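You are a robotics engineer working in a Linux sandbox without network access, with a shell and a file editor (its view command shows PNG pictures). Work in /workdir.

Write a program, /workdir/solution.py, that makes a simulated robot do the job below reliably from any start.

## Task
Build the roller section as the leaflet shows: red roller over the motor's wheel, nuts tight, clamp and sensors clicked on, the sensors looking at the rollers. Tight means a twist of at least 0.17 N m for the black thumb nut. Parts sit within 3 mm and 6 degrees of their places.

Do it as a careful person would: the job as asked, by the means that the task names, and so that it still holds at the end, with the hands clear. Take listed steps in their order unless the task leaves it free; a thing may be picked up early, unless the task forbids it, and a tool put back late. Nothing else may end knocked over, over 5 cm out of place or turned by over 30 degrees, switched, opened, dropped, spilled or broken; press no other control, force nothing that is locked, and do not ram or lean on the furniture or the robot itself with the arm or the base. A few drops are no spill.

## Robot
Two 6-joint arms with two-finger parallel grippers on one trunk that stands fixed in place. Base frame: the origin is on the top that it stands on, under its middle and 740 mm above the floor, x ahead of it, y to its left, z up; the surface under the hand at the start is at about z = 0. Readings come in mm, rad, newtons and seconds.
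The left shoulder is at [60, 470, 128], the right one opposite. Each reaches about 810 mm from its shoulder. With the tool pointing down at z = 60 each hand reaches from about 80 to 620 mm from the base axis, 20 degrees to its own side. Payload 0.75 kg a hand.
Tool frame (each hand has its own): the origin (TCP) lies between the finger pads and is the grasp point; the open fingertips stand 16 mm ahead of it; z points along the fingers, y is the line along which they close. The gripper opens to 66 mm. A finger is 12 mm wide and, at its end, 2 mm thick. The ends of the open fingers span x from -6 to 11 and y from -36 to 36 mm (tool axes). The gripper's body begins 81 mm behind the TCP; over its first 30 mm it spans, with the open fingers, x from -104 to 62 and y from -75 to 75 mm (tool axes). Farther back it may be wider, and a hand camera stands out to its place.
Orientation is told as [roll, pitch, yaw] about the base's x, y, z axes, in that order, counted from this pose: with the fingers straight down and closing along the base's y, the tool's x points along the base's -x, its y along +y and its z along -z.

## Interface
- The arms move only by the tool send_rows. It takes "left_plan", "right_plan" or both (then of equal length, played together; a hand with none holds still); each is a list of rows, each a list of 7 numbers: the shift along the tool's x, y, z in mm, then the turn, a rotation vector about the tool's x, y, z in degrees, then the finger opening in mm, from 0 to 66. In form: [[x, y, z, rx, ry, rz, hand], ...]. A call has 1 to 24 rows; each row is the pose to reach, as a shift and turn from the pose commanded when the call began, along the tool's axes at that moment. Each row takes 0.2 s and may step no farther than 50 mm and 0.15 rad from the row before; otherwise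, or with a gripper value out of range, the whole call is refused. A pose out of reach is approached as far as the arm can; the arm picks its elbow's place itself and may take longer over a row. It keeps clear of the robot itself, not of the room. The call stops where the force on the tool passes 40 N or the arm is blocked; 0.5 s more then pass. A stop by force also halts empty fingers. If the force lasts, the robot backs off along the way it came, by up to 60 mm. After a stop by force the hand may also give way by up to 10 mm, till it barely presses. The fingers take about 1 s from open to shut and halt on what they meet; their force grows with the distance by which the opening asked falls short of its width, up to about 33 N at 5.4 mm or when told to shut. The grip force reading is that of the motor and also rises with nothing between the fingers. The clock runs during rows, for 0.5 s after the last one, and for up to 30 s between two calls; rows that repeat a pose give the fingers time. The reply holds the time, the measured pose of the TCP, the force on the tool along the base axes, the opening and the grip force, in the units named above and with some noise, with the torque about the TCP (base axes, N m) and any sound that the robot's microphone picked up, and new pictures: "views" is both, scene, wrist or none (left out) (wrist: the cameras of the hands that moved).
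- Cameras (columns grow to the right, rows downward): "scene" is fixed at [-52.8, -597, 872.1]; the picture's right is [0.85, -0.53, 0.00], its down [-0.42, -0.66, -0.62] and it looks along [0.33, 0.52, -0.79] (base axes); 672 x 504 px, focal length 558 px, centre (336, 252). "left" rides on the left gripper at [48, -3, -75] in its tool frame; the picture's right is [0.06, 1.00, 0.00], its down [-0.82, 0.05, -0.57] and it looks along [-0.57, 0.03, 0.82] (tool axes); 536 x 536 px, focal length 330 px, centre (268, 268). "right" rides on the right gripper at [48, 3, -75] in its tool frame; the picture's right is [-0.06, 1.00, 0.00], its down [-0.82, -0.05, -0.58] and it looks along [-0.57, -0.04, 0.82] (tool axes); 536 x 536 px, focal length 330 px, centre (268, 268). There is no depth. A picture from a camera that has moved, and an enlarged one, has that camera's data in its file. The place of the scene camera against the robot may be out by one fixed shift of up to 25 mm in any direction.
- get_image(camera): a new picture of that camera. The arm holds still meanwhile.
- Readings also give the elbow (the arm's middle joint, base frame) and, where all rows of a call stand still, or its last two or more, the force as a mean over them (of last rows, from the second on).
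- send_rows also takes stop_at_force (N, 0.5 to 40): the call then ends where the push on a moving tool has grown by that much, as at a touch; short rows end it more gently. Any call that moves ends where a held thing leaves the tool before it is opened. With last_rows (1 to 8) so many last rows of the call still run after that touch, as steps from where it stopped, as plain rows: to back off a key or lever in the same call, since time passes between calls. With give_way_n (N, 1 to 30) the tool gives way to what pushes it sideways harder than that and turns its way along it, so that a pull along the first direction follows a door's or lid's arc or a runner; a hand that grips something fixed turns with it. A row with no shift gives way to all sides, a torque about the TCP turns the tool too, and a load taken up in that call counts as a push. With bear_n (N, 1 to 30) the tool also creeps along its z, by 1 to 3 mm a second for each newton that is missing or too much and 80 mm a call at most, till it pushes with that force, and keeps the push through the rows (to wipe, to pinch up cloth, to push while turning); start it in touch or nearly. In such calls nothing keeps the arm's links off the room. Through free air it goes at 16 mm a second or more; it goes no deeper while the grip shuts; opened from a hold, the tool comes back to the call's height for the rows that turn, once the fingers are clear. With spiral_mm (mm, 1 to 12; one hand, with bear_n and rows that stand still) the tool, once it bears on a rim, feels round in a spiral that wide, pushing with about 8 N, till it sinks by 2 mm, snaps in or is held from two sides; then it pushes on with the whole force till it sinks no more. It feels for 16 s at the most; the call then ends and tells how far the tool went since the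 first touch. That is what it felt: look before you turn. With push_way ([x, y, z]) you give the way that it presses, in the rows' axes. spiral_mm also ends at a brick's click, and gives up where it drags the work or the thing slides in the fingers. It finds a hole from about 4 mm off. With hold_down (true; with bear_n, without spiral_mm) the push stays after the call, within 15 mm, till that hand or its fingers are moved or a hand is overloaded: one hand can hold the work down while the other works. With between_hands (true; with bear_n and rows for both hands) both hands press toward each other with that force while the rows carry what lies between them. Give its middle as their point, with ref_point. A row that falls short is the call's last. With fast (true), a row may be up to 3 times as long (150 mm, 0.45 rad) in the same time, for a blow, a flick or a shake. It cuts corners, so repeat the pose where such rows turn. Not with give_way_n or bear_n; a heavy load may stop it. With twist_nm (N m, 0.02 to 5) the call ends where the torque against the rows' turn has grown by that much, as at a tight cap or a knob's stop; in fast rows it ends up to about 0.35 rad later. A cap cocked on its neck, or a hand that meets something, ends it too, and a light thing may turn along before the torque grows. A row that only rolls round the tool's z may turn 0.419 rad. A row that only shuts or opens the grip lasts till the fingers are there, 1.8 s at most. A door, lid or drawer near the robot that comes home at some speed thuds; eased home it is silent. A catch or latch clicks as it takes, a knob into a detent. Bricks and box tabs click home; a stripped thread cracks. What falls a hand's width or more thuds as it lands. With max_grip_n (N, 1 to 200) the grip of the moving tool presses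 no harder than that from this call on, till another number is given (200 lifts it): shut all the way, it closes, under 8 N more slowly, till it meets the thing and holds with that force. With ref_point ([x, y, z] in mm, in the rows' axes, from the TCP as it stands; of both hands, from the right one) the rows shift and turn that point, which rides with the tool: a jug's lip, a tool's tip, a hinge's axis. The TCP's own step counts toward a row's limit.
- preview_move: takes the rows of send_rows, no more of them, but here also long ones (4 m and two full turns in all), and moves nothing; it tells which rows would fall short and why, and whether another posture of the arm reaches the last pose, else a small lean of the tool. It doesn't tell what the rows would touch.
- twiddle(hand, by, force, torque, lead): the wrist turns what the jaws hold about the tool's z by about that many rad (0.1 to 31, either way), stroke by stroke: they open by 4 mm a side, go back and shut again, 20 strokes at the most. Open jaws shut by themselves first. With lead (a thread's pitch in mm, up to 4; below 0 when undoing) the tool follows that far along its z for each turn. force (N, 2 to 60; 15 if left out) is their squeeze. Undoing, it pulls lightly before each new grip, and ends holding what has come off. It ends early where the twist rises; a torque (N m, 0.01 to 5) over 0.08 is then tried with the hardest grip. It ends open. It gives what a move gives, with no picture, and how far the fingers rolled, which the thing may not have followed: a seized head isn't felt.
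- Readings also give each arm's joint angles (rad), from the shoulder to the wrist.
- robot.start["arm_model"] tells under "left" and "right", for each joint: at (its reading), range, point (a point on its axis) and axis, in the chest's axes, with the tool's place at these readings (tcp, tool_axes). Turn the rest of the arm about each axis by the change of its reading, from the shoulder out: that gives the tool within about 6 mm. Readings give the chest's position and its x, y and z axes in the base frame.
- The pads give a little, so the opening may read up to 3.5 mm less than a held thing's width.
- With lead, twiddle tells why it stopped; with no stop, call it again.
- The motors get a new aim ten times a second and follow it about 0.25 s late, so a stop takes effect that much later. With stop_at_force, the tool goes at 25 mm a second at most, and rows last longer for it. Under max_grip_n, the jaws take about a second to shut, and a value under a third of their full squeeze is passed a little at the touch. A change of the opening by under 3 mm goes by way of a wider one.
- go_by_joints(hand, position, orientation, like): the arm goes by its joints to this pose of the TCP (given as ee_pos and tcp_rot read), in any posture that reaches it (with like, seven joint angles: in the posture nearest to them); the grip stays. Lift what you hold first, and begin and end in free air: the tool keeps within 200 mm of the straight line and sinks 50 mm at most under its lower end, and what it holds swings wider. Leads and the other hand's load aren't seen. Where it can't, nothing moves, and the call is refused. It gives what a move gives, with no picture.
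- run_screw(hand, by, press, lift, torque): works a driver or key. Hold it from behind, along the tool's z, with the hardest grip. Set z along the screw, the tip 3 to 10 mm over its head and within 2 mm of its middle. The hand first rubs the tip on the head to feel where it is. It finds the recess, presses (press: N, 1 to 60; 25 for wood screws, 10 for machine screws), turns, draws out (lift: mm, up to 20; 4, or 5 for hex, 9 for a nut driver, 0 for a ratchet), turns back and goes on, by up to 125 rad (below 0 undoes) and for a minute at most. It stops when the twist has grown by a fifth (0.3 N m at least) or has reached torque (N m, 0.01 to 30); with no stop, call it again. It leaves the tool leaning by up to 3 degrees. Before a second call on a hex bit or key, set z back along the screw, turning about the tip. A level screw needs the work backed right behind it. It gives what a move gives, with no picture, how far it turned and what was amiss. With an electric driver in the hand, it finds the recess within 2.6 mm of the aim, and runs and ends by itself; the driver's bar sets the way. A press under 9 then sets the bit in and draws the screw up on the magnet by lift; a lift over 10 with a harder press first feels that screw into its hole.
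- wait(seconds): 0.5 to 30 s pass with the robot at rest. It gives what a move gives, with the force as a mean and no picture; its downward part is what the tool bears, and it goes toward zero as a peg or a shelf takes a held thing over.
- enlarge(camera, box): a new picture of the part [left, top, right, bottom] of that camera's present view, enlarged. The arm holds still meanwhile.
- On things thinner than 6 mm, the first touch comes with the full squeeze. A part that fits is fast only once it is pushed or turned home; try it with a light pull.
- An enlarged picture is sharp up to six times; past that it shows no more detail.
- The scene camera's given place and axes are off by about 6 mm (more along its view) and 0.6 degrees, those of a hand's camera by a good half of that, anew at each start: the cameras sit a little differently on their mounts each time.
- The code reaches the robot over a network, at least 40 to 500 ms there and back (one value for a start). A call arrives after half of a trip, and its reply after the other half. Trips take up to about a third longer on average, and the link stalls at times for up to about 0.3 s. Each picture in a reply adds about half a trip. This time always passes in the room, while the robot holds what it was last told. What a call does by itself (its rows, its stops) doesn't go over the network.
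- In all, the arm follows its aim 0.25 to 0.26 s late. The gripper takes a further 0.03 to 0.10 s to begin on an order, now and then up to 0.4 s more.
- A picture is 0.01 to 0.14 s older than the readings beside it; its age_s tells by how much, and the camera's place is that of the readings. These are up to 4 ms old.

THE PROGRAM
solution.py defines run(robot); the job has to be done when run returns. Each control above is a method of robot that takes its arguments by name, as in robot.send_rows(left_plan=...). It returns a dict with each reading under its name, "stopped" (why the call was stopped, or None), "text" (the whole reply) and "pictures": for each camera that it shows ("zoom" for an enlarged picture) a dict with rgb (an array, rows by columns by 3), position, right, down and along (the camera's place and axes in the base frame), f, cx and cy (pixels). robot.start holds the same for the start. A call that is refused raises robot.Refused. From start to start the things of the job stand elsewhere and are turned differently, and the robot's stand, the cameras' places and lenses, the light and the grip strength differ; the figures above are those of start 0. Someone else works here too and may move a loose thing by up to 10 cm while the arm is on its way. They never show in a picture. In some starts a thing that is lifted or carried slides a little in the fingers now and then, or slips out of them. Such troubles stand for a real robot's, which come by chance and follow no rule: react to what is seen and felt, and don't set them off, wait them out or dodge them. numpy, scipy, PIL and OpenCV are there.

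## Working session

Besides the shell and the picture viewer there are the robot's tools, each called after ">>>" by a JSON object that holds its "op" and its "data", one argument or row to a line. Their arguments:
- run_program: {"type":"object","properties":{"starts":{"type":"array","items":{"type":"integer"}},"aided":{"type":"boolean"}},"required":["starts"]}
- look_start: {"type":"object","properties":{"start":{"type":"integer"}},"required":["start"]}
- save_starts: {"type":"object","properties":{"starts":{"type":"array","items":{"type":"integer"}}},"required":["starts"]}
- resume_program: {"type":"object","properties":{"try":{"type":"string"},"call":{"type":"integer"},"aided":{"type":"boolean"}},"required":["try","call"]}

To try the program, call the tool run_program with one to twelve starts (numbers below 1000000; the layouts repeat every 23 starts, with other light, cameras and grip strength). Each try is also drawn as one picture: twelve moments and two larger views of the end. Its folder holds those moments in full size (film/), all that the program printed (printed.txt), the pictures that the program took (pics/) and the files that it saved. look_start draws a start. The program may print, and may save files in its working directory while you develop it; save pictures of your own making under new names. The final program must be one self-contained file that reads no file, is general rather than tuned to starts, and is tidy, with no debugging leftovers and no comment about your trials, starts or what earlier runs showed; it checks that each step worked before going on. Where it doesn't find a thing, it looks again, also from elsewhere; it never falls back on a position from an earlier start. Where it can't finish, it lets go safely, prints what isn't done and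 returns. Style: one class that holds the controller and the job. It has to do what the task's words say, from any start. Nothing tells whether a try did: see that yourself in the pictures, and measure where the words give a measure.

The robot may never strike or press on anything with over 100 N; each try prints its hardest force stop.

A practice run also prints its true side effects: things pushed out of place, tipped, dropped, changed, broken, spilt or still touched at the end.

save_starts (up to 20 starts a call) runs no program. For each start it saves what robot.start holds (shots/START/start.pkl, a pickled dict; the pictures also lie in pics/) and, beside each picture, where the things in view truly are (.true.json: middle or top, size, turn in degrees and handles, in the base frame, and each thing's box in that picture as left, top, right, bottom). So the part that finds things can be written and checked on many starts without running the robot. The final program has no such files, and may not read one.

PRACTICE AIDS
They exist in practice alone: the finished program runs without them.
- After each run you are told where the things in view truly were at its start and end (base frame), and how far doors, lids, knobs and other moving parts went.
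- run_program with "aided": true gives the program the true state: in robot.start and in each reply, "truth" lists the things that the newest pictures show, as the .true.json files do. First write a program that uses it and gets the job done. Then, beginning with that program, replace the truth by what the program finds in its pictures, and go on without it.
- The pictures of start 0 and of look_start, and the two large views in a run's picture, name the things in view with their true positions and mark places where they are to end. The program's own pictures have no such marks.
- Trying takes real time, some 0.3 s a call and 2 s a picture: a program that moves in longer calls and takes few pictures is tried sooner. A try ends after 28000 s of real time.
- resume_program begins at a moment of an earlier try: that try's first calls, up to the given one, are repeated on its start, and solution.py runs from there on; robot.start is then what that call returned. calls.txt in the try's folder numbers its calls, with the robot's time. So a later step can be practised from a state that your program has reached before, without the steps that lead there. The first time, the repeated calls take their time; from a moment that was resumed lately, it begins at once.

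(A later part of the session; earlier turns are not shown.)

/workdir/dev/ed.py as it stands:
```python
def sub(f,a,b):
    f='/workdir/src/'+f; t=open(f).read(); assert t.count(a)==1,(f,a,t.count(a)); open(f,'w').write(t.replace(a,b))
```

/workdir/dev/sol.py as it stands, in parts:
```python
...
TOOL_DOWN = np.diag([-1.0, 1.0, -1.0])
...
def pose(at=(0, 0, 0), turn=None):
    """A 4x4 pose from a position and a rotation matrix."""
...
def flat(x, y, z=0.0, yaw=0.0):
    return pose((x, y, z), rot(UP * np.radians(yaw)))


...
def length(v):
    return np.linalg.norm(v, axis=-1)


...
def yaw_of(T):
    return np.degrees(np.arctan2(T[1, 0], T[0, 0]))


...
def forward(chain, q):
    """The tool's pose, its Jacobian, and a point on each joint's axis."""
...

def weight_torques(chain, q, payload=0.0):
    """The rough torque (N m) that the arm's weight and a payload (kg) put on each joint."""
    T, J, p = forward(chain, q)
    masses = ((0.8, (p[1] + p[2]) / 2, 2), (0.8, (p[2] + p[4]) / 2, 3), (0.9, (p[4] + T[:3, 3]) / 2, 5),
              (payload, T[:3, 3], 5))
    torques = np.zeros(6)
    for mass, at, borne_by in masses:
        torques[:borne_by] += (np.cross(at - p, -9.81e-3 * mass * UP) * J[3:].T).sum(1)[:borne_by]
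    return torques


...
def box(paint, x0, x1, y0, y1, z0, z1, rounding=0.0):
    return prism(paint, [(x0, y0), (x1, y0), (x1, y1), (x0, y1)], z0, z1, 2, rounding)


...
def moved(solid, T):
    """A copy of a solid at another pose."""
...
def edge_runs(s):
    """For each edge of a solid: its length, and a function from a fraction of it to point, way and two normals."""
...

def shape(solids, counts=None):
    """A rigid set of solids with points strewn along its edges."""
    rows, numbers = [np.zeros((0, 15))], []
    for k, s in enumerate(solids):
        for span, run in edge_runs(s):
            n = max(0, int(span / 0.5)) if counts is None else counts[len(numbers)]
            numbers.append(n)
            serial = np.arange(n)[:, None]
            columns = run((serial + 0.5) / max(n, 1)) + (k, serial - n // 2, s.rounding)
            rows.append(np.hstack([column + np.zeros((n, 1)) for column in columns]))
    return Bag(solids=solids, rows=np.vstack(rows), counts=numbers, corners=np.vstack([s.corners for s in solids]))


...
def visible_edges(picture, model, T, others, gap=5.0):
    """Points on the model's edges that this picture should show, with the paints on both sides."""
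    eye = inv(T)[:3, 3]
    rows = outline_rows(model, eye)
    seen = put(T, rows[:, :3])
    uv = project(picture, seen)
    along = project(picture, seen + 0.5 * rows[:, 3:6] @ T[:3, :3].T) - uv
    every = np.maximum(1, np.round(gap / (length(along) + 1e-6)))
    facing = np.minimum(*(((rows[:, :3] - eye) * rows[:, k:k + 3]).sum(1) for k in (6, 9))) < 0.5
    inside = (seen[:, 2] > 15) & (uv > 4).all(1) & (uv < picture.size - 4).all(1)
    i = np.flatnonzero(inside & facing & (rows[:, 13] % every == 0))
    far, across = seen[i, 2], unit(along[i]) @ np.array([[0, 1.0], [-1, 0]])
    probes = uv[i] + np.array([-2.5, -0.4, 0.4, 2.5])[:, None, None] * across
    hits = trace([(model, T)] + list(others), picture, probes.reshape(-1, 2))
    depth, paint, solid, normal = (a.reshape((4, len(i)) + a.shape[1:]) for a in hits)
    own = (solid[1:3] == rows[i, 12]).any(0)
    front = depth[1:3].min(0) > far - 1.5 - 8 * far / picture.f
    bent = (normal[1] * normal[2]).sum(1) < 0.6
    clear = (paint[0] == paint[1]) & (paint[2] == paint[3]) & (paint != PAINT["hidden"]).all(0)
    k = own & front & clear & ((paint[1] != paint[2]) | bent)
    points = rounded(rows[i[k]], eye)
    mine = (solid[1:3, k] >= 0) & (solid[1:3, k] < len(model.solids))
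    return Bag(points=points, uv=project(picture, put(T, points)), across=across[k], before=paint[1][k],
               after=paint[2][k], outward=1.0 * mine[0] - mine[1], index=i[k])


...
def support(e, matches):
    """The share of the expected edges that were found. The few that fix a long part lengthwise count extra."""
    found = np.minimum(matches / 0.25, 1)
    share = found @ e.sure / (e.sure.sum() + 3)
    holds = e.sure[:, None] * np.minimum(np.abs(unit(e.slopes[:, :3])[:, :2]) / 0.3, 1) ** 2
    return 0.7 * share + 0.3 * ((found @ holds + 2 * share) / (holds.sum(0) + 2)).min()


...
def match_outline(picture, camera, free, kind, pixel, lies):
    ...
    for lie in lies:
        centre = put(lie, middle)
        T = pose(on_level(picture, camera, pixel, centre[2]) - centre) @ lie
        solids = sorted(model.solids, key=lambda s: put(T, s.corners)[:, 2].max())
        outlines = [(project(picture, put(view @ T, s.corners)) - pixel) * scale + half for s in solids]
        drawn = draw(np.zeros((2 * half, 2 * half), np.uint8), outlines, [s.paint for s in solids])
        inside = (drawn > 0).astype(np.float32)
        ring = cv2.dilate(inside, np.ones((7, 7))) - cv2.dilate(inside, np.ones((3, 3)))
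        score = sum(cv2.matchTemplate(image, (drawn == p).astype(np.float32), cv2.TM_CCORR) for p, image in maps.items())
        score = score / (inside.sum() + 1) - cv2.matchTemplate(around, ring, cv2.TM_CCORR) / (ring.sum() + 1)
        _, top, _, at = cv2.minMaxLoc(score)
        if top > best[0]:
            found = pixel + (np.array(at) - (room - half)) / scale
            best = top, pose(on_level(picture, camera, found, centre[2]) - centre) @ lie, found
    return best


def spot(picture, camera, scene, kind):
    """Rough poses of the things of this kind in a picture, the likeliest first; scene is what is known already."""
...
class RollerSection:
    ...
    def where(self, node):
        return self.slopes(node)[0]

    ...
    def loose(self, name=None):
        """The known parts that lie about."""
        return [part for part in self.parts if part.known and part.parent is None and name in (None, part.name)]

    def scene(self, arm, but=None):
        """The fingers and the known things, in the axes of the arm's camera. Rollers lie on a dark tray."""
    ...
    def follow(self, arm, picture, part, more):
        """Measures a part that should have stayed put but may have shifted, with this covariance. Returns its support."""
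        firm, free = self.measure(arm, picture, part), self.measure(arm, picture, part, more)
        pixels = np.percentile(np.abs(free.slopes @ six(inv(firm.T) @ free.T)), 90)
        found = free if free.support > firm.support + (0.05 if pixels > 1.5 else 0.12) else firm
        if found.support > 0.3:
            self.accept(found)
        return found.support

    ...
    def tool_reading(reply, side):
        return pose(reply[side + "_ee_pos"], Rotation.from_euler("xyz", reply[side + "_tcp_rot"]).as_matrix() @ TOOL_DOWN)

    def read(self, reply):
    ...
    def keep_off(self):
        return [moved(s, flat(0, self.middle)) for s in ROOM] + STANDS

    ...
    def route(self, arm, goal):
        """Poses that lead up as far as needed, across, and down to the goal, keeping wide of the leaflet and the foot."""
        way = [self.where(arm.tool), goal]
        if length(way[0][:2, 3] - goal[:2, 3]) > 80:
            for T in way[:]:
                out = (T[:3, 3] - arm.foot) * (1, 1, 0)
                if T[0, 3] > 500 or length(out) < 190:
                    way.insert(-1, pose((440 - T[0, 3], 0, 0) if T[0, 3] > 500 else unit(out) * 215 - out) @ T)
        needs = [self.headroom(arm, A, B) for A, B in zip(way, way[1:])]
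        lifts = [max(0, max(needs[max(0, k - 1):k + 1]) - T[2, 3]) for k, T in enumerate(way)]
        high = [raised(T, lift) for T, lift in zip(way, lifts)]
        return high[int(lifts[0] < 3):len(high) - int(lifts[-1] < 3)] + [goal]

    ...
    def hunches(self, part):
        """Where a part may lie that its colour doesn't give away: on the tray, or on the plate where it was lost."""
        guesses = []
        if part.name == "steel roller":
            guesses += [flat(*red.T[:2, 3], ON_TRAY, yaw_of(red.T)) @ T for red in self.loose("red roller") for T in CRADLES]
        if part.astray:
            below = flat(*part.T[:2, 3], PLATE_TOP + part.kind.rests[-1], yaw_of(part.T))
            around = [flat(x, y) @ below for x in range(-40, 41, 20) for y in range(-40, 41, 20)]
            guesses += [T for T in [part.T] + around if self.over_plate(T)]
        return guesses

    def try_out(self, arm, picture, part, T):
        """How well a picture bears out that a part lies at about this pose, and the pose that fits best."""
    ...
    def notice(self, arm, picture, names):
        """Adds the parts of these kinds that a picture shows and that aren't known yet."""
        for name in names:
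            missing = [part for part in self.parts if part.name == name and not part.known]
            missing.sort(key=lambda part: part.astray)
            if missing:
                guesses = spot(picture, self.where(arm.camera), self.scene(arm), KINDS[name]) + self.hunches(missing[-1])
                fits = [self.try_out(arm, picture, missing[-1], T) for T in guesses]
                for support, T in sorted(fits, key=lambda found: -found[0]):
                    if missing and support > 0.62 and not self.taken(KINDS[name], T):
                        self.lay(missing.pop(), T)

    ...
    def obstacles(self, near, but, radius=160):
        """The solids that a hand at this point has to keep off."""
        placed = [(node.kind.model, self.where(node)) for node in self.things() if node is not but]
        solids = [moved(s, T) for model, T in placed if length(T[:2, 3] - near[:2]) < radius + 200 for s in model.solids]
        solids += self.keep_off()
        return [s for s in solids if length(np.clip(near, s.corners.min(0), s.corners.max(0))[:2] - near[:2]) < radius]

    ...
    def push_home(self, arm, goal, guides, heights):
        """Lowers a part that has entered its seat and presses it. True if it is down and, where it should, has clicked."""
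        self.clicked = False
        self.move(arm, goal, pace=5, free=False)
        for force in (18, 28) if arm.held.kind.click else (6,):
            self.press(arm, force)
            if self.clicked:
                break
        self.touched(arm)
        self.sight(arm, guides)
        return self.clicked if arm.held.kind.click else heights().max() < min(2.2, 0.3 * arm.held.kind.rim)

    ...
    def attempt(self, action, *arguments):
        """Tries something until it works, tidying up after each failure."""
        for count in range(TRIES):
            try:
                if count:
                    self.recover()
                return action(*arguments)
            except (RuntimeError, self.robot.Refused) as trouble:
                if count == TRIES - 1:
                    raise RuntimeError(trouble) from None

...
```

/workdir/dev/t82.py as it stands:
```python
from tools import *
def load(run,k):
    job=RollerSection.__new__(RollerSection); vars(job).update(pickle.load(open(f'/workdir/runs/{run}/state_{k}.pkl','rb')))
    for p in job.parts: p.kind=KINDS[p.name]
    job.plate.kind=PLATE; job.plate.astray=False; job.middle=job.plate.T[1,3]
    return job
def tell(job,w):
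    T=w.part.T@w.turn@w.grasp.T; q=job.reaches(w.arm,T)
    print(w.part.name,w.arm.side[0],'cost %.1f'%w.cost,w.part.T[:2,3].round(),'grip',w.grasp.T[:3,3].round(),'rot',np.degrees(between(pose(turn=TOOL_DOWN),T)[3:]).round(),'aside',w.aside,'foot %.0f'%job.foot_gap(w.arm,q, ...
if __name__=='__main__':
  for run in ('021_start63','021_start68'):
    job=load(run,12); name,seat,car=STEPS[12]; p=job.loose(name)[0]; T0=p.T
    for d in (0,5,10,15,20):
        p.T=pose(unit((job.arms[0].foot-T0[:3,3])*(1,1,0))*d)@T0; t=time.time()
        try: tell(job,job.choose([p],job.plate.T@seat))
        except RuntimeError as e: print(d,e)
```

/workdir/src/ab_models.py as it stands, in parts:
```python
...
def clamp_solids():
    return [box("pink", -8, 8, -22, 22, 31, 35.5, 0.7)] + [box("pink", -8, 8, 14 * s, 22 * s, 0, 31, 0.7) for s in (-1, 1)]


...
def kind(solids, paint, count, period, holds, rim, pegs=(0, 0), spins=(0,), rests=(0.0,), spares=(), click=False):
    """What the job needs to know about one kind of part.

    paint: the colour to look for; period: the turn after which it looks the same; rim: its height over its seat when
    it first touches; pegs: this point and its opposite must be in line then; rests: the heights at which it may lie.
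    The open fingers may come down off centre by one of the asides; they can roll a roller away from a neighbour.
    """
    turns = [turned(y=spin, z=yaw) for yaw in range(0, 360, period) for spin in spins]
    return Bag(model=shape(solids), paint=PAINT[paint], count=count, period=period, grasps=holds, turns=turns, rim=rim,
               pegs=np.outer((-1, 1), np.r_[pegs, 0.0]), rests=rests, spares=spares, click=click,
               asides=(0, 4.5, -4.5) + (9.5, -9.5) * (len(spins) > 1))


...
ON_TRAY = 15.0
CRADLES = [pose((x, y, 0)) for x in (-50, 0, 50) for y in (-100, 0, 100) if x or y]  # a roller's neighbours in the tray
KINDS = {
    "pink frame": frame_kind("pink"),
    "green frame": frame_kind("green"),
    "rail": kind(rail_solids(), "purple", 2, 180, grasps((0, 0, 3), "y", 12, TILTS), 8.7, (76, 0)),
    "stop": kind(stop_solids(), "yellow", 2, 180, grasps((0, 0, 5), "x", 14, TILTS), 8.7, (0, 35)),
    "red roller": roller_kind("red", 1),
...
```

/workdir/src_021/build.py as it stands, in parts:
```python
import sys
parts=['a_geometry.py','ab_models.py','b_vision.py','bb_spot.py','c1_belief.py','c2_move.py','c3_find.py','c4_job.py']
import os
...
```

```bash
cd /workdir/dev; cat > /tmp/e3.py <<'EOF'
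from ed import sub
sub('ab_models.py','''    return [box("pink", -8, 8, -22, 22, 31, 35.5, 0.7)] + [box("pink", -8, 8, 14 * s, 22 * s, 0, 31, 0.7) for s in (-1, 1)]
''','''    legs = [box("pink", -8, 8, 14 * s, 22 * s, 0, 31, 0.7) for s in (-1, 1)]
    return [box("pink", -8, 8, -22, 22, 31, 35.5, 0.7)] + legs
''')
sub('bb_spot.py','''        score = sum(cv2.matchTemplate(image, (drawn == p).astype(np.float32), cv2.TM_CCORR) for p, image in maps.items())
''','''        score = sum(cv2.matchTemplate(maps[p], (drawn == p).astype(np.float32), cv2.TM_CCORR) for p in maps)
''')
sub('c1_belief.py','''"""Measures a part that should have stayed put but may have shifted, with this covariance. Returns its support."""''',
'''"""Measures a part that should have stayed put but may have shifted by more. Returns its support."""''')
sub('c1_belief.py','''        return pose(reply[side + "_ee_pos"], Rotation.from_euler("xyz", reply[side + "_tcp_rot"]).as_matrix() @ TOOL_DOWN)
''','''        turn = Rotation.from_euler("xyz", reply[side + "_tcp_rot"]).as_matrix()
        return pose(reply[side + "_ee_pos"], turn @ TOOL_DOWN)
''')
sub('c2_move.py','''"""Poses that lead up as far as needed, across, and down to the goal, keeping wide of the leaflet and the foot."""''',
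'''"""Poses that lead up as far as needed, across and down to the goal, wide of the back wall and the foot."""''')
sub('c3_find.py','''            guesses += [flat(*red.T[:2, 3], ON_TRAY, yaw_of(red.T)) @ T for red in self.loose("red roller") for T in CRADLES]
''','''            for red in self.loose("red roller"):
                guesses += [flat(*red.T[:2, 3], ON_TRAY, yaw_of(red.T)) @ T for T in CRADLES]
''')
sub('c3_find.py','''                guesses = spot(picture, self.where(arm.camera), self.scene(arm), KINDS[name]) + self.hunches(missing[-1])
                fits = [self.try_out(arm, picture, missing[-1], T) for T in guesses]
''','''                guesses = spot(picture, self.where(arm.camera), self.scene(arm), KINDS[name])
                fits = [self.try_out(arm, picture, missing[-1], T) for T in guesses + self.hunches(missing[-1])]
''')
sub('c4_job.py','''        solids = [moved(s, T) for model, T in placed if length(T[:2, 3] - near[:2]) < radius + 200 for s in model.solids]
        solids += self.keep_off()
''','''        placed = [(model, T) for model, T in placed if length(T[:2, 3] - near[:2]) < radius + 200]
        solids = [moved(s, T) for model, T in placed for s in model.solids] + self.keep_off()
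''')
sub('c4_job.py','''"""Lowers a part that has entered its seat and presses it. True if it is down and, where it should, has clicked."""''',
'''"""Lowers a part that has entered its seat and presses it. True if it is down, or has clicked if it can."""''')
sub('a_geometry.py','''def shape(solids, counts=None):
    """A rigid set of solids with points strewn along its edges."""
    rows, numbers = [np.zeros((0, 15))], []
    for k, s in enumerate(solids):
        for span, run in edge_runs(s):
            n = max(0, int(span / 0.5)) if counts is None else counts[len(numbers)]
            numbers.append(n)
''','''def shape(solids):
    """A rigid set of solids with points strewn along its edges.

    Each row holds a point, its edge's way and two normals, the solid's number, a serial number and the rounding.
    """
    rows = [np.zeros((0, 15))]
    for k, s in enumerate(solids):
        for span, run in edge_runs(s):
            n = max(0, int(span / 0.5))
''')
sub('a_geometry.py','''rows=np.vstack(rows), counts=numbers, corners''','''rows=np.vstack(rows), corners''')
sub('b_vision.py',''', outward=1.0 * mine[0] - mine[1], index=i[k])''',''', outward=1.0 * mine[0] - mine[1])''')
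sub('a_geometry.py','''def weight_torques(chain, q, payload=0.0):
    """The rough torque (N m) that the arm's weight and a payload (kg) put on each joint."""
    T, J, p = forward(chain, q)
    masses = ((0.8, (p[1] + p[2]) / 2, 2), (0.8, (p[2] + p[4]) / 2, 3), (0.9, (p[4] + T[:3, 3]) / 2, 5),
              (payload, T[:3, 3], 5))
''','''def weight_torques(chain, q):
    """The rough torque (N m) that the arm's weight puts on each joint."""
    T, J, p = forward(chain, q)
    masses = (0.8, (p[1] + p[2]) / 2, 2), (0.8, (p[2] + p[4]) / 2, 3), (0.9, (p[4] + T[:3, 3]) / 2, 5)
''')
sub('ab_models.py','''    paint: the colour to look for; period: the turn after which it looks the same; rim: its height over its seat when
    it first touches; pegs: this point and its opposite must be in line then; rests: the heights at which it may lie.
    The open fingers may come down off centre by one of the asides; they can roll a roller away from a neighbour.
''','''    paint: the colour to look for; period: the turn after which it looks the same; spins: the same about its y;
    rim: its height over its seat when it first touches; pegs: this point and its opposite must be in line then;
    rests: the heights at which it may lie; spares: grasps for when the usual holds are awkward.
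    The open fingers may come down off centre by one of the asides.
''')
sub('c4_job.py','''except (RuntimeError, self.robot.Refused) as trouble:''','''except (RuntimeError, np.linalg.LinAlgError, self.robot.Refused) as trouble:''')
EOF
PYTHONPATH=/workdir/dev python /tmp/e3.py && cd /workdir/src && python build.py dev && grep -n "payload\|\.index\|\.counts" /workdir/dev/sol.py; awk 'length > 120 {print FILENAME": "FNR": "length}' /workdir/dev/sol.py; cd /workdir/dev; python t82.py | head -2; cat /workdir/src/experiments.py; sed -n 1,60p /workdir/dev/t71.py
```

```text
steel roller l cost 6.8 [176. 383.] grip [-2.  7.  8.] rot [-3. 14. 25.] aside 0 foot 2 wall 45 
steel roller l cost 8.4 [172. 386.] grip [ 1. 22.  8.] rot [-3. 14. 25.] aside 0 foot 6 wall 52 
def steps(job, *which):
    if not job.plate.known:
        job.prepare(); job.attempt(job.find_plate)
        for arm in job.arms: job.attempt(job.calibrate, arm)
        job.attempt(job.survey)
    for k in [k for w in which for k in range(int(w.split('-')[0]), int(w.split('-')[-1]) + 1)]:
        job.done = k
        name, seat, carriers = STEPS[k]
        if any(p.seat is None for p in job.parts if p.name in carriers): continue
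        try: job.attempt(job.mount, *STEPS[k]); print(k, end=' ')
        except RuntimeError as e:
            say('FAILED', k, e); print('[%d FAILED]' % k, end=' '); job.attempt(job.recover)
    job.attempt(job.withdraw)
    job.done += 1
    pickle.dump({a: b for a, b in vars(job).items() if a not in ('robot', 'reply')}, open('state_%d.pkl' % job.done, 'wb'))
from tools import *
import re,collections
H=collections.defaultdict(list); I=collections.defaultdict(list)
f6=lambda s:np.array([float(x) for x in s.replace('|',' ').split()])
for d in sorted(glob.glob('/workdir/runs/02[0-9]*')):
    if len(sys.argv)>1 and sys.argv[1] not in d: continue
    t=open(d+'/dev.txt').read()
    for p in re.split(r'==== (?:step|again) ',t)[1:]:
        k=int(p.split()[0]); name,seat,_=STEPS[k]; kind=KINDS[name]
        for m in re.finditer(r'press \w+ (?:6|18|28)\n(?:   .*\n)*?   held in plate \[(.*?)\]',p):
            v=f6(m[1]); T=step(np.r_[v[:3],np.radians(v[3:])]); h=put(inv(seat)@T,kind.pegs)[:,2]
            H[name].append((round(h.max(),1),d[-2:],k))
        for m in re.finditer(r'inspect \w+ .*\n.*plate.*\n.*sup ([\d.]+) n (\d+) move \[(.*?)\].*\n.*sup ([\d.]+) n (\d+) move \[(.*?)\]',p):
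            I[name].append((d[-11:],k,float(m[1]),int(m[2]),f6(m[3]),float(m[4]),int(m[5]),f6(m[6])))
for n,v in H.items(): v.sort(reverse=True); print(n,len(v),'median',v[len(v)//2][0],[(float(a),b,c) for a,b,c in v[:7]])
for x in I['motor']: print(*x)
for n,v in I.items():
    c=KINDS[n].model.corners*((0,0,1) if n=='nut' else 1)
    dev=lambda m:np.abs(put(step(np.r_[m[:3],np.radians(m[3:])]),c)-c).max()
    a=np.array([dev(x[4]) for x in v]); b=np.array([dev(x[7]) for x in v])
    print(n,len(v),'firm',np.percentile(a,[50,90,100]),'wide',np.percentile(b,[50,90,97,100]))
```

>>> {"op": "run_program", "data": {
  "starts": [70,77,79,83,84,85,86,87,88,89,90,91]
}}

```text
start 70: the program ran to its end; ended at 2133 s after 1093 calls; force stops 0; side effects: none; picture: runs/022_start70/film.png
truly, at the start (base frame, mm): gear motor middle [148.0, -254.0, 20.0], turned -118.0 degrees; pink side frame middle [476.0, 222.0, 35.0], turned -91.0 degrees; green side frame middle [470.0, -182.0, 35.0], turned -89.0 degrees; red drive roller middle [326.0, 456.0, 15.0], turned -76.0 degrees; steel roller middle [217.0, 481.0, 15.0], turned -76.0 degrees; steel roller middle [228.0, 432.0, 15.0], turned -76.0 degrees; steel roller middle [240.0, 384.0, 15.0], turned -76.0 degrees; steel roller middle [314.0, 504.0, 15.0], turned -76.0 degrees; steel roller middle [337.0, 407.0, 15.0], turned -76.0 degrees; guide rail middle [247.0, 266.0, 6.0], turned -9.0 degrees; end stop middle [616.0, 410.0, 9.0], turned -98.0 degrees; guide rail middle [334.0, -221.0, 6.0], turned 4.0 degrees; end stop middle [614.0, -299.0, 9.0], turned -81.0 degrees; motor clamp middle [331.0, -438.0, 18.0], turned -124.0 degrees; black thumb nut middle [407.0, -278.0, 8.0],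 turned 118.0 degrees; black thumb nut middle [343.0, -372.0, 8.0], turned 67.0 degrees
truly, at the end (base frame, mm): gear motor middle [303.0, 115.0, 36.0], turned -89.0 degrees; pink side frame middle [266.0, 38.0, 51.0], turned -89.0 degrees; green side frame middle [336.0, 41.0, 50.0], turned -89.0 degrees; red drive roller middle [326.0, 456.0, 15.0], turned -76.0 degrees; steel roller middle [217.0, 481.0, 15.0], turned -76.0 degrees; steel roller middle [228.0, 432.0, 15.0], turned -76.0 degrees; steel roller middle [240.0, 384.0, 15.0], turned -76.0 degrees; steel roller middle [314.0, 504.0, 15.0], turned -76.0 degrees; steel roller middle [337.0, 407.0, 15.0], turned -76.0 degrees; guide rail middle [247.0, 266.0, 6.0], turned -9.0 degrees; end stop middle [616.0, 410.0, 9.0], turned -98.0 degrees; guide rail middle [334.0, -221.0, 6.0], turned 4.0 degrees; end stop middle [614.0, -299.0, 9.0], turned -81.0 degrees; motor clamp middle [300.0, 84.0, 34.0], turned -89.0 degrees; black thumb nut middle [338.0, -120.0, 29.0], turned 123.0 degrees; black thumb nut middle [268.0, -121.0, 29.0], turned 134.0 degrees
[6 the nut has come off]
[6 the left arm didn't get ther]
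[6 the plate can't be made out]
[6 the left arm doesn't settle]
[6 the left arm doesn't settle]
[6 the left arm doesn't settle]
[6 the left arm doesn't settle]
Stopped, as the left arm doesn't settle. Not mounted: nut, nut, steel roller, steel roller, steel roller, steel roller, steel roller, red roller, rail, rail, stop, stop, sensor, sensor

start 77: the program ran to its end; ended at 2559 s after 1416 calls; force stops 0; side effects: none; picture: runs/022_start77/film.png
truly, at the start (base frame, mm): gear motor middle [136.0, -273.0, 20.0], turned -64.0 degrees; pink side frame middle [469.0, 187.0, 35.0], turned -91.0 degrees; green side frame middle [473.0, -206.0, 35.0], turned -88.0 degrees; red drive roller middle [279.0, 349.0, 15.0], turned -113.0 degrees; steel roller middle [206.0, 434.0, 15.0], turned -113.0 degrees; steel roller middle [187.0, 388.0, 15.0], turned -113.0 degrees; steel roller middle [167.0, 341.0, 15.0], turned -113.0 degrees; steel roller middle [298.0, 395.0, 15.0], turned -113.0 degrees; steel roller middle [260.0, 303.0, 15.0], turned -113.0 degrees; guide rail middle [298.0, 238.0, 6.0], turned 4.0 degrees; end stop middle [536.0, 401.0, 9.0], turned -75.0 degrees; guide rail middle [315.0, -271.0, 6.0], turned -4.0 degrees; end stop middle [625.0, -335.0, 9.0], turned -83.0 degrees; motor clamp middle [197.0, -447.0, 18.0], turned -102.0 degrees; black thumb nut middle [317.0, -227.0, 8.0], turned 85.0 degrees; black thumb nut middle [390.0, -345.0, 8.0], turned 76.0 degrees
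truly, at the end (base frame, mm): gear motor middle [309.0, 66.0, 36.0], turned -91.0 degrees; pink side frame middle [269.0, -9.0, 50.0], turned -90.0 degrees; green side frame middle [340.0, -10.0, 50.0], turned -90.0 degrees; red drive roller middle [304.0, 85.0, 68.0], turned -91.0 degrees; steel roller middle [304.0, -29.0, 68.0], turned -91.0 degrees; steel roller middle [305.0, 10.0, 68.0], turned -91.0 degrees; steel roller middle [305.0, 48.0, 68.0], turned -91.0 degrees; steel roller middle [304.0, -104.0, 68.0], turned -92.0 degrees; steel roller middle [304.0, -66.0, 68.0], turned -92.0 degrees; guide rail middle [269.0, -9.0, 82.0], turned -90.0 degrees; end stop middle [305.0, 106.0, 85.0], turned -91.0 degrees; guide rail middle [340.0, -10.0, 82.0], turned 90.0 degrees; end stop middle [304.0, -126.0, 85.0], turned 89.0 degrees; motor clamp middle [305.0, 34.0, 34.0], turned -90.0 degrees; black thumb nut middle [270.0, 150.0, 29.0], turned 63.0 degrees; black thumb nut middle [339.0, -170.0, 29.0], turned 104.0 degrees
[11 the left arm didn't get ther]
The roller section is built.

start 79: the program ran to its end; ended at 1706 s after 1093 calls; force stops 2, the hardest at 43 N; side effects: none; picture: runs/022_start79/film.png
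truly, at the start (base frame, mm): gear motor middle [141.0, -222.0, 20.0], turned -103.0 degrees; pink side frame middle [478.0, 228.0, 35.0], turned -87.0 degrees; green side frame middle [473.0, -152.0, 35.0], turned -91.0 degrees; red drive roller middle [307.0, 411.0, 15.0], turned -77.0 degrees; steel roller middle [198.0, 438.0, 15.0], turned -77.0 degrees; steel roller middle [209.0, 389.0, 15.0], turned -77.0 degrees; steel roller middle [221.0, 340.0, 15.0], turned -77.0 degrees; steel roller middle [296.0, 460.0, 15.0], turned -77.0 degrees; steel roller middle [318.0, 363.0, 15.0], turned -77.0 degrees; guide rail middle [316.0, 274.0, 6.0], turned -2.0 degrees; guide rail middle [291.0, -210.0, 6.0], turned -4.0 degrees; end stop middle [558.0, -275.0, 9.0], turned -123.0 degrees; motor clamp middle [130.0, -357.0, 18.0], turned -118.0 degrees; black thumb nut middle [365.0, -269.0, 8.0], turned 101.0 degrees; black thumb nut middle [274.0, -333.0, 8.0], turned 128.0 degrees; black thumb nut middle [380.0, -399.0, 8.0], turned 81.0 degrees
truly, at the end (base frame, mm): gear motor middle [308.0, 110.0, 36.0], turned -89.0 degrees; pink side frame middle [269.0, 34.0, 50.0], turned -90.0 degrees; green side frame middle [340.0, 33.0, 50.0], turned -90.0 degrees; red drive roller middle [307.0, 411.0, 15.0], turned -77.0 degrees; steel roller middle [198.0, 438.0, 15.0], turned -77.0 degrees; steel roller middle [209.0, 389.0, 15.0], turned -77.0 degrees; steel roller middle [221.0, 340.0, 15.0], turned -77.0 degrees; steel roller middle [296.0, 460.0, 15.0], turned -77.0 degrees; steel roller middle [318.0, 363.0, 15.0], turned -77.0 degrees; guide rail middle [316.0, 274.0, 6.0], turned -2.0 degrees; end stop middle [520.0, 507.0, 9.0], turned -121.0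 degrees; guide rail middle [291.0, -210.0, 6.0], turned -4.0 degrees; end stop middle [558.0, -275.0, 9.0], turned -123.0 degrees; motor clamp middle [304.0, 77.0, 34.0], turned 90.0 degrees; black thumb nut middle [339.0, 194.0, 29.0], turned 128.0 degrees; black thumb nut middle [270.0, -127.0, 29.0], turned 32.0 degrees
[7 the left arm didn't get ther]
[7 the left arm didn't get ther]
[7 the left arm didn't get ther]
[7 the left arm didn't get ther]
[7 the left arm didn't get ther]
[7 the left arm didn't get ther]
[7 the nut has come off]
Stopped, as the nut has come off. Not mounted: nut, steel roller, steel roller, steel roller, steel roller, steel roller, red roller, rail, rail, stop, stop, sensor, sensor

start 83: the program ran to its end; ended at 2977 s after 1560 calls; force stops 0; side effects: none; picture: runs/022_start83/film.png
truly, at the start (base frame, mm): pink side frame middle [475.0, 254.0, 35.0], turned -90.0 degrees; green side frame middle [470.0, -124.0, 35.0], turned -92.0 degrees; red drive roller middle [310.0, 385.0, 15.0], turned -94.0 degrees; steel roller middle [214.0, 443.0, 15.0], turned -94.0 degrees; steel roller middle [211.0, 393.0, 15.0], turned -94.0 degrees; steel roller middle [207.0, 343.0, 15.0], turned -94.0 degrees; steel roller middle [314.0, 435.0, 15.0], turned -94.0 degrees; steel roller middle [307.0, 335.0, 15.0], turned -94.0 degrees; guide rail middle [329.0, 258.0, 6.0], turned 6.0 degrees; end stop middle [462.0, 523.0, 9.0], turned -56.0 degrees; guide rail middle [299.0, -190.0, 6.0], turned -2.0 degrees; end stop middle [470.0, -435.0, 9.0], turned -62.0 degrees; motor clamp middle [208.0, -412.0, 18.0], turned -103.0 degrees; black thumb nut middle [390.0, -249.0, 8.0], turned 70.0 degrees; black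 thumb nut middle [333.0, -354.0, 8.0], turned 123.0 degrees; black thumb nut middle [521.0, -331.0, 8.0], turned 82.0 degrees
truly, at the end (base frame, mm): gear motor middle [307.0, 116.0, 36.0], turned -90.0 degrees; pink side frame middle [269.0, 40.0, 50.0], turned -90.0 degrees; green side frame middle [339.0, 39.0, 50.0], turned -90.0 degrees; red drive roller middle [304.0, 134.0, 68.0], turned -91.0 degrees; steel roller middle [304.0, 96.0, 68.0], turned -91.0 degrees; steel roller middle [303.0, 59.0, 68.0], turned 89.0 degrees; steel roller middle [303.0, 20.0, 68.0], turned -91.0 degrees; steel roller middle [304.0, -55.0, 68.0], turned -91.0 degrees; steel roller middle [303.0, -17.0, 68.0], turned -91.0 degrees; guide rail middle [338.0, 39.0, 82.0], turned -90.0 degrees; end stop middle [304.0, 156.0, 85.0], turned -91.0 degrees; guide rail middle [270.0, 41.0, 82.0], turned 90.0 degrees; end stop middle [305.0, -76.0, 85.0], turned -91.0 degrees; motor clamp middle [304.0, 84.0, 34.0], turned -90.0 degrees; black thumb nut middle [269.0, 200.0, 29.0], turned 63.0 degrees; black thumb nut middle [339.0, 200.0, 29.0], turned -168.0 degrees
[1 the right arm didn't get the]
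[1 the right arm didn't get the]
[11 the steel roller can't be pi]
[11 the steel roller can't be pi]
The roller section is built.

start 84: the program ran to its end; ended at 2498 s after 1552 calls; force stops 0; side effects: none; picture: runs/022_start84/film.png
truly, at the start (base frame, mm): gear motor middle [196.0, -279.0, 20.0], turned -107.0 degrees; pink side frame middle [477.0, 249.0, 35.0], turned -94.0 degrees; green side frame middle [476.0, -146.0, 35.0], turned -92.0 degrees; red drive roller middle [341.0, 436.0, 15.0], turned -74.0 degrees; steel roller middle [231.0, 457.0, 15.0], turned -74.0 degrees; steel roller middle [245.0, 409.0, 15.0], turned -74.0 degrees; steel roller middle [259.0, 361.0, 15.0], turned -74.0 degrees; steel roller middle [328.0, 485.0, 15.0], turned -74.0 degrees; steel roller middle [355.0, 388.0, 15.0], turned -74.0 degrees; guide rail middle [267.0, 262.0, 6.0], turned -7.0 degrees; end stop middle [616.0, 447.0, 9.0], turned -91.0 degrees; guide rail middle [331.0, -197.0, 6.0], turned -3.0 degrees; end stop middle [614.0, -296.0, 9.0], turned -82.0 degrees; motor clamp middle [263.0, -268.0, 18.0], turned -82.0 degrees; black thumb nut middle [379.0, -275.0, 8.0], turned 93.0 degrees; black thumb nut middle [312.0, -370.0, 8.0], turned 120.0 degrees
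truly, at the end (base frame, mm): gear motor middle [308.0, 116.0, 36.0], turned -91.0 degrees; pink side frame middle [269.0, 41.0, 50.0], turned -90.0 degrees; green side frame middle [340.0, 39.0, 50.0], turned -90.0 degrees; red drive roller middle [305.0, 135.0, 68.0], turned -91.0 degrees; steel roller middle [305.0, 97.0, 68.0], turned -91.0 degrees; steel roller middle [304.0, 21.0, 68.0], turned -91.0 degrees; steel roller middle [305.0, 60.0, 68.0], turned -91.0 degrees; steel roller middle [304.0, -56.0, 68.0], turned -91.0 degrees; steel roller middle [305.0, -17.0, 68.0], turned -91.0 degrees; guide rail middle [339.0, 39.0, 82.0], turned -90.0 degrees; end stop middle [304.0, 156.0, 85.0], turned -91.0 degrees; guide rail middle [268.0, 40.0, 82.0], turned 90.0 degrees; end stop middle [304.0, -77.0, 85.0], turned 89.0 degrees; motor clamp middle [304.0, 84.0, 34.0], turned -90.0 degrees; black thumb nut middle [268.0, -120.0, 29.0], turned 95.0 degrees; black thumb nut middle [269.0, 200.0, 29.0], turned 95.0 degrees
[2 the right arm doesn't settle]
[6 the left arm didn't get ther]
The roller section is built.

start 85: the program ran to its end; ended at 2199 s after 1360 calls; force stops 0; side effects: none; picture: runs/022_start85/film.png
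truly, at the start (base frame, mm): gear motor middle [216.0, -314.0, 20.0], turned -127.0 degrees; pink side frame middle [480.0, 221.0, 35.0], turned -90.0 degrees; green side frame middle [480.0, -155.0, 35.0], turned -90.0 degrees; red drive roller middle [300.0, 426.0, 15.0], turned -86.0 degrees; steel roller middle [197.0, 470.0, 15.0], turned -86.0 degrees; steel roller middle [201.0, 420.0, 15.0], turned -86.0 degrees; steel roller middle [204.0, 370.0, 15.0], turned -86.0 degrees; steel roller middle [297.0, 476.0, 15.0], turned -86.0 degrees; steel roller middle [304.0, 376.0, 15.0], turned -86.0 degrees; guide rail middle [308.0, 269.0, 6.0], turned -12.0 degrees; end stop middle [595.0, 438.0, 9.0], turned -118.0 degrees; guide rail middle [305.0, -201.0, 6.0], turned -8.0 degrees; end stop middle [493.0, -396.0, 9.0], turned -114.0 degrees; motor clamp middle [325.0, -413.0, 18.0], turned -77.0 degrees; black thumb nut middle [425.0, -144.0, 8.0], turned 122.0 degrees; black thumb nut middle [411.0, -304.0, 8.0], turned 70.0 degrees
truly, at the end (base frame, mm): gear motor middle [308.0, 115.0, 36.0], turned -90.0 degrees; pink side frame middle [269.0, 39.0, 50.0], turned -90.0 degrees; green side frame middle [339.0, 40.0, 50.0], turned -90.0 degrees; red drive roller middle [304.0, 135.0, 68.0], turned -89.0 degrees; steel roller middle [304.0, 97.0, 68.0], turned -90.0 degrees; steel roller middle [304.0, 59.0, 68.0], turned -90.0 degrees; steel roller middle [305.0, 20.0, 68.0], turned -89.0 degrees; steel roller middle [303.0, -55.0, 68.0], turned -90.0 degrees; steel roller middle [303.0, -17.0, 68.0], turned -90.0 degrees; guide rail middle [340.0, 39.0, 82.0], turned -90.0 degrees; end stop middle [304.0, 156.0, 85.0], turned -90.0 degrees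; guide rail middle [270.0, 39.0, 82.0], turned 90.0 degrees; end stop middle [304.0, -77.0, 85.0], turned -90.0 degrees; motor clamp middle [304.0, 84.0, 34.0], turned 90.0 degrees; black thumb nut middle [269.0, 200.0, 29.0], turned 159.0 degrees; black thumb nut middle [339.0, -120.0, 29.0], turned 98.0 degrees
The roller section is built.

start 86: the program ran to its end; ended at 2625 s after 1482 calls; force stops 0; side effects: none; picture: runs/022_start86/film.png
truly, at the start (base frame, mm): gear motor middle [165.0, -238.0, 20.0], turned -92.0 degrees; pink side frame middle [473.0, 187.0, 35.0], turned -90.0 degrees; green side frame middle [467.0, -228.0, 35.0], turned -91.0 degrees; red drive roller middle [291.0, 377.0, 15.0], turned -66.0 degrees; steel roller middle [179.0, 382.0, 15.0], turned -66.0 degrees; steel roller middle [199.0, 336.0, 15.0], turned -66.0 degrees; steel roller middle [220.0, 291.0, 15.0], turned -66.0 degrees; steel roller middle [270.0, 423.0, 15.0], turned -66.0 degrees; steel roller middle [311.0, 332.0, 15.0], turned -66.0 degrees; guide rail middle [276.0, 216.0, 6.0], turned 3.0 degrees; end stop middle [577.0, 378.0, 9.0], turned -122.0 degrees; guide rail middle [333.0, -238.0, 6.0], turned -3.0 degrees; end stop middle [558.0, -328.0, 9.0], turned -121.0 degrees; motor clamp middle [174.0, -387.0, 18.0], turned -97.0 degrees; black thumb nut middle [336.0, -362.0, 8.0], turned 88.0 degrees; black thumb nut middle [398.0, -376.0, 8.0], turned 111.0 degrees
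truly, at the end (base frame, mm): gear motor middle [309.0, 66.0, 36.0], turned -91.0 degrees; pink side frame middle [268.0, -10.0, 50.0], turned -90.0 degrees; green side frame middle [340.0, -10.0, 50.0], turned -90.0 degrees; red drive roller middle [289.0, 379.0, 15.0], turned -65.0 degrees; steel roller middle [178.0, 383.0, 15.0], turned -66.0 degrees; steel roller middle [304.0, 9.0, 68.0], turned -90.0 degrees; steel roller middle [304.0, -29.0, 68.0], turned -91.0 degrees; steel roller middle [302.0, -105.0, 68.0], turned -90.0 degrees; steel roller middle [303.0, -67.0, 68.0], turned -90.0 degrees; guide rail middle [276.0, 216.0, 6.0], turned 3.0 degrees; end stop middle [577.0, 378.0, 9.0], turned -122.0 degrees; guide rail middle [333.0, -238.0, 6.0], turned -3.0 degrees; end stop middle [558.0, -328.0, 9.0], turned -121.0 degrees; motor clamp middle [304.0, 34.0, 34.0], turned -90.0 degrees; black thumb nut middle [268.0, -170.0, 29.0], turned 128.0 degrees; black thumb nut middle [339.0, 150.0, 29.0], turned 128.0 degrees
[0 the motor doesn't go onto it]
[3 the left arm didn't get ther]
[3 the pink frame has slid too ]
[12 the left arm didn't get ther]
[12 the left arm didn't get ther]
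[12 the left arm didn't get ther]
[12 the left arm didn't get ther]
[12 the left arm didn't get ther]
[12 the left arm didn't get ther]
[12 the left arm didn't get ther]
Stopped, as the left arm didn't get there: out of reach. Not mounted: steel roller, red roller, rail, rail, stop, stop, sensor, sensor

start 87: the program ran to its end; ended at 2165 s after 1293 calls; force stops 1, the hardest at 40 N; side effects: none; picture: runs/022_start87/film.png
truly, at the start (base frame, mm): gear motor middle [262.0, -271.0, 20.0], turned -76.0 degrees; pink side frame middle [469.0, 235.0, 35.0], turned -91.0 degrees; green side frame middle [479.0, -144.0, 35.0], turned -92.0 degrees; red drive roller middle [326.0, 464.0, 15.0], turned -54.0 degrees; steel roller middle [216.0, 445.0, 15.0], turned -54.0 degrees; steel roller middle [245.0, 405.0, 15.0], turned -54.0 degrees; steel roller middle [275.0, 365.0, 15.0], turned -54.0 degrees; steel roller middle [296.0, 505.0, 15.0], turned -54.0 degrees; steel roller middle [355.0, 424.0, 15.0], turned -54.0 degrees; guide rail middle [326.0, 280.0, 6.0], turned -2.0 degrees; end stop middle [621.0, 444.0, 9.0], turned -71.0 degrees; guide rail middle [330.0, -196.0, 6.0], turned 2.0 degrees; end stop middle [561.0, -346.0, 9.0], turned -75.0 degrees; motor clamp middle [276.0, -388.0, 18.0], turned -99.0 degrees; black thumb nut middle [421.0, -278.0, 8.0], turned 104.0 degrees; black thumb nut middle [345.0, -360.0, 8.0], turned 67.0 degrees
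truly, at the end (base frame, mm): gear motor middle [302.0, 122.0, 36.0], turned -90.0 degrees; pink side frame middle [264.0, 45.0, 50.0], turned -89.0 degrees; green side frame middle [334.0, 46.0, 50.0], turned -89.0 degrees; red drive roller middle [326.0, 464.0, 15.0], turned -54.0 degrees; steel roller middle [216.0, 445.0, 15.0], turned -54.0 degrees; steel roller middle [245.0, 405.0, 15.0], turned -54.0 degrees; steel roller middle [275.0, 365.0, 15.0], turned -54.0 degrees; steel roller middle [296.0, 505.0, 15.0], turned -54.0 degrees; steel roller middle [355.0, 424.0, 15.0], turned -54.0 degrees; guide rail middle [326.0, 280.0, 6.0], turned -2.0 degrees; end stop middle [621.0, 444.0, 9.0], turned -71.0 degrees; guide rail middle [330.0, -196.0, 6.0], turned 2.0 degrees; end stop middle [561.0, -346.0, 9.0], turned -75.0 degrees; motor clamp middle [298.0, 90.0, 34.0], turned -90.0 degrees; black thumb nut middle [266.0, -114.0, 29.0], turned 93.0 degrees; black thumb nut middle [262.0, 206.0, 29.0], turned 76.0 degrees
[7 the left arm didn't get ther]
[7 the left arm didn't get ther]
[7 the nut has come off]
[7 the plate can't be made out]
[7 no nut is found]
[7 no nut is found]
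[7 no nut is found]
Stopped, as no nut is found. Not mounted: nut, steel roller, steel roller, steel roller, steel roller, steel roller, red roller, rail, rail, stop, stop, sensor, sensor

start 88: the program ran to its end; ended at 2205 s after 1291 calls; force stops 0; side effects: none; picture: runs/022_start88/film.png
truly, at the start (base frame, mm): gear motor middle [197.0, -272.0, 20.0], turned -70.0 degrees; pink side frame middle [474.0, 254.0, 35.0], turned -87.0 degrees; green side frame middle [483.0, -119.0, 35.0], turned -91.0 degrees; red drive roller middle [322.0, 436.0, 15.0], turned -76.0 degrees; steel roller middle [213.0, 460.0, 15.0], turned -76.0 degrees; steel roller middle [225.0, 411.0, 15.0], turned -76.0 degrees; steel roller middle [238.0, 363.0, 15.0], turned -76.0 degrees; steel roller middle [309.0, 485.0, 15.0], turned -76.0 degrees; steel roller middle [334.0, 388.0, 15.0], turned -76.0 degrees; guide rail middle [264.0, 287.0, 6.0], turned 4.0 degrees; end stop middle [544.0, 462.0, 9.0], turned -77.0 degrees; guide rail middle [282.0, -176.0, 6.0], turned 4.0 degrees; end stop middle [495.0, -340.0, 9.0], turned -92.0 degrees; motor clamp middle [281.0, -394.0, 18.0], turned -121.0 degrees; black thumb nut middle [409.0, -253.0, 8.0], turned 99.0 degrees; black thumb nut middle [273.0, -221.0, 8.0], turned 67.0 degrees
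truly, at the end (base frame, mm): gear motor middle [303.0, 114.0, 36.0], turned -89.0 degrees; pink side frame middle [266.0, 38.0, 51.0], turned -89.0 degrees; green side frame middle [336.0, 40.0, 50.0], turned -89.0 degrees; red drive roller middle [322.0, 436.0, 15.0], turned -76.0 degrees; steel roller middle [213.0, 460.0, 15.0], turned -76.0 degrees; steel roller middle [225.0, 411.0, 15.0], turned -76.0 degrees; steel roller middle [238.0, 363.0, 15.0], turned -76.0 degrees; steel roller middle [309.0, 485.0, 15.0], turned -76.0 degrees; steel roller middle [334.0, 388.0, 15.0], turned -76.0 degrees; guide rail middle [264.0, 287.0, 6.0], turned 4.0 degrees; end stop middle [544.0, 462.0, 9.0], turned -77.0 degrees; guide rail middle [282.0, -176.0, 6.0], turned 4.0 degrees; end stop middle [495.0, -340.0, 9.0], turned -92.0 degrees; motor clamp middle [299.0, 82.0, 34.0], turned -89.0 degrees; black thumb nut middle [268.0, -122.0, 29.0], turned 126.0 degrees; black thumb nut middle [165.0, 1.0, 8.0], turned 75.0 degrees
[6 the nut has come off]
[6 the left arm didn't get ther]
[6 the plate can't be made out]
[6 the nut doesn't go onto its ]
[6 the left arm doesn't settle]
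[6 the left arm doesn't settle]
[6 the left arm doesn't settle]
Stopped, as the left arm doesn't settle. Not mounted: nut, nut, steel roller, steel roller, steel roller, steel roller, steel roller, red roller, rail, rail, stop, stop, sensor, sensor

start 89: the program ran to its end; ended at 2678 s after 1527 calls; force stops 0; side effects: none; picture: runs/022_start89/film.png
truly, at the start (base frame, mm): gear motor middle [215.0, -279.0, 20.0], turned -62.0 degrees; pink side frame middle [479.0, 245.0, 35.0], turned -92.0 degrees; green side frame middle [490.0, -121.0, 35.0], turned -93.0 degrees; red drive roller middle [321.0, 398.0, 15.0], turned -80.0 degrees; steel roller middle [214.0, 430.0, 15.0], turned -80.0 degrees; steel roller middle [222.0, 381.0, 15.0], turned -80.0 degrees; steel roller middle [230.0, 331.0, 15.0], turned -80.0 degrees; steel roller middle [312.0, 447.0, 15.0], turned -80.0 degrees; steel roller middle [329.0, 348.0, 15.0], turned -80.0 degrees; guide rail middle [320.0, 267.0, 6.0], turned -3.0 degrees; end stop middle [574.0, 357.0, 9.0], turned -90.0 degrees; guide rail middle [282.0, -184.0, 6.0], turned -9.0 degrees; end stop middle [590.0, -383.0, 9.0], turned -79.0 degrees; motor clamp middle [240.0, -435.0, 18.0], turned -73.0 degrees; black thumb nut middle [431.0, -276.0, 8.0], turned 65.0 degrees; black thumb nut middle [310.0, -380.0, 8.0], turned 86.0 degrees
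truly, at the end (base frame, mm): gear motor middle [308.0, 117.0, 36.0], turned -90.0 degrees; pink side frame middle [269.0, 40.0, 50.0], turned -90.0 degrees; green side frame middle [339.0, 40.0, 50.0], turned -90.0 degrees; red drive roller middle [321.0, 397.0, 15.0], turned -80.0 degrees; steel roller middle [214.0, 430.0, 15.0], turned -80.0 degrees; steel roller middle [222.0, 381.0, 15.0], turned -80.0 degrees; steel roller middle [230.0, 331.0, 15.0], turned -80.0 degrees; steel roller middle [305.0, -55.0, 68.0], turned -90.0 degrees; steel roller middle [304.0, -16.0, 68.0], turned -90.0 degrees; guide rail middle [320.0, 267.0, 6.0], turned -3.0 degrees; end stop middle [574.0, 357.0, 9.0], turned -90.0 degrees; guide rail middle [282.0, -184.0, 6.0], turned -9.0 degrees; end stop middle [590.0, -383.0, 9.0], turned -79.0 degrees; motor clamp middle [304.0, 85.0, 34.0], turned 90.0 degrees; black thumb nut middle [269.0, 201.0, 29.0], turned 63.0 degrees; black thumb nut middle [339.0, 201.0, 29.0], turned 133.0 degrees
[0 the motor doesn't go onto it]
[10 the steel roller is out of r]
[10 the steel roller is out of r]
[10 the steel roller is out of r]
[10 the steel roller is out of r]
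[10 the steel roller is out of r]
[10 the steel roller is out of r]
[10 the steel roller is out of r]
Stopped, as the steel roller is out of reach. Not mounted: steel roller, steel roller, steel roller, red roller, rail, rail, stop, stop, sensor, sensor

start 90: the program ran to its end; ended at 2787 s after 1484 calls; force stops 0; side effects: none; picture: runs/022_start90/film.png
truly, at the start (base frame, mm): gear motor middle [167.0, -208.0, 20.0], turned -84.0 degrees; pink side frame middle [480.0, 235.0, 35.0], turned -90.0 degrees; green side frame middle [476.0, -146.0, 35.0], turned -91.0 degrees; red drive roller middle [306.0, 383.0, 15.0], turned -102.0 degrees; steel roller middle [219.0, 453.0, 15.0], turned -102.0 degrees; steel roller middle [208.0, 404.0, 15.0], turned -102.0 degrees; steel roller middle [198.0, 355.0, 15.0], turned -102.0 degrees; steel roller middle [316.0, 432.0, 15.0], turned -102.0 degrees; steel roller middle [296.0, 335.0, 15.0], turned -102.0 degrees; guide rail middle [342.0, 265.0, 6.0], turned -2.0 degrees; end stop middle [518.0, 477.0, 9.0], turned -69.0 degrees; guide rail middle [333.0, -177.0, 6.0], turned 4.0 degrees; end stop middle [486.0, -361.0, 9.0], turned -80.0 degrees; motor clamp middle [191.0, -286.0, 18.0], turned -83.0 degrees; black thumb nut middle [420.0, -239.0, 8.0], turned 70.0 degrees; black thumb nut middle [304.0, -313.0, 8.0], turned 64.0 degrees
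truly, at the end (base frame, mm): gear motor middle [307.0, 115.0, 36.0], turned -90.0 degrees; pink side frame middle [268.0, 41.0, 50.0], turned -90.0 degrees; green side frame middle [339.0, 39.0, 50.0], turned -90.0 degrees; red drive roller middle [35.0, 579.0, 11.0], turned 110.0 degrees; steel roller middle [132.0, 77.0, 18.0], turned -80.0 degrees; steel roller middle [148.0, 29.0, 23.0], turned -93.0 degrees; steel roller middle [303.0, 21.0, 68.0], turned -91.0 degrees; steel roller middle [304.0, -55.0, 68.0], turned -92.0 degrees; steel roller middle [304.0, -17.0, 68.0], turned -92.0 degrees; guide rail middle [342.0, 265.0, 6.0], turned -2.0 degrees; end stop middle [518.0, 477.0, 9.0], turned -69.0 degrees; guide rail middle [333.0, -177.0, 6.0], turned 4.0 degrees; end stop middle [486.0, -361.0, 9.0], turned -80.0 degrees; black thumb nut middle [338.0, 200.0, 29.0], turned 68.0 degrees; black thumb nut middle [268.0, 200.0, 29.0], turned 97.0 degrees; black thumb nut middle [269.0, -120.0, 29.0], turned 98.0 degrees
[11 the plate can't be made out]
[11 no steel roller is found]
[11 no steel roller is found]
[11 no steel roller is found]
[11 no steel roller is found]
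[11 no steel roller is found]
[11 no steel roller is found]
Stopped, as no steel roller is found. Not mounted: steel roller, steel roller, red roller, rail, rail, stop, stop, sensor, sensor

start 91: the program ran to its end; ended at 1269 s after 502 calls; force stops 0; side effects: none; picture: runs/022_start91/film.png
truly, at the start (base frame, mm): gear motor middle [214.0, -345.0, 20.0], turned -123.0 degrees; pink side frame middle [477.0, 181.0, 35.0], turned -90.0 degrees; green side frame middle [478.0, -186.0, 35.0], turned -92.0 degrees; red drive roller middle [284.0, 360.0, 15.0], turned -79.0 degrees; steel roller middle [177.0, 389.0, 15.0], turned -79.0 degrees; steel roller middle [186.0, 340.0, 15.0], turned -79.0 degrees; steel roller middle [196.0, 291.0, 15.0], turned -79.0 degrees; steel roller middle [275.0, 409.0, 15.0], turned -79.0 degrees; steel roller middle [294.0, 311.0, 15.0], turned -79.0 degrees; guide rail middle [314.0, 225.0, 6.0], turned -7.0 degrees; end stop middle [606.0, 333.0, 9.0], turned -103.0 degrees; guide rail middle [306.0, -248.0, 6.0], turned 5.0 degrees; end stop middle [521.0, -427.0, 9.0], turned -118.0 degrees; motor clamp middle [277.0, -434.0, 18.0], turned -66.0 degrees; black thumb nut middle [403.0, -321.0, 8.0], turned 98.0 degrees; black thumb nut middle [429.0, -386.0, 8.0], turned 100.0 degrees
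truly, at the end (base frame, mm): gear motor middle [309.0, 67.0, 36.0], turned -90.0 degrees; pink side frame middle [477.0, 181.0, 35.0], turned -90.0 degrees; green side frame middle [478.0, -186.0, 35.0], turned -92.0 degrees; red drive roller middle [284.0, 360.0, 15.0], turned -79.0 degrees; steel roller middle [177.0, 389.0, 15.0], turned -79.0 degrees; steel roller middle [186.0, 340.0, 15.0], turned -79.0 degrees; steel roller middle [196.0, 291.0, 15.0], turned -79.0 degrees; steel roller middle [275.0, 409.0, 15.0], turned -79.0 degrees; steel roller middle [294.0, 311.0, 15.0], turned -79.0 degrees; guide rail middle [314.0, 225.0, 6.0], turned -7.0 degrees; end stop middle [606.0, 333.0, 9.0], turned -103.0 degrees; guide rail middle [306.0, -248.0, 6.0], turned 5.0 degrees; end stop middle [521.0, -427.0, 9.0], turned -118.0 degrees; motor clamp middle [277.0, -434.0, 18.0], turned -66.0 degrees; black thumb nut middle [403.0, -321.0, 8.0], turned 98.0 degrees; black thumb nut middle [429.0, -386.0, 8.0], turned 100.0 degrees
[1 no clamp is found]
[1 no clamp is found]
[1 no clamp is found]
[1 no clamp is found]
[1 no clamp is found]
[1 no clamp is found]
[1 no clamp is found]
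Stopped, as no clamp is found. Not mounted: clamp, green frame, pink frame, nut, nut, nut, nut, steel roller, steel roller, steel roller, steel roller, steel roller, red roller, rail, rail, stop, stop, sensor, sensor
```

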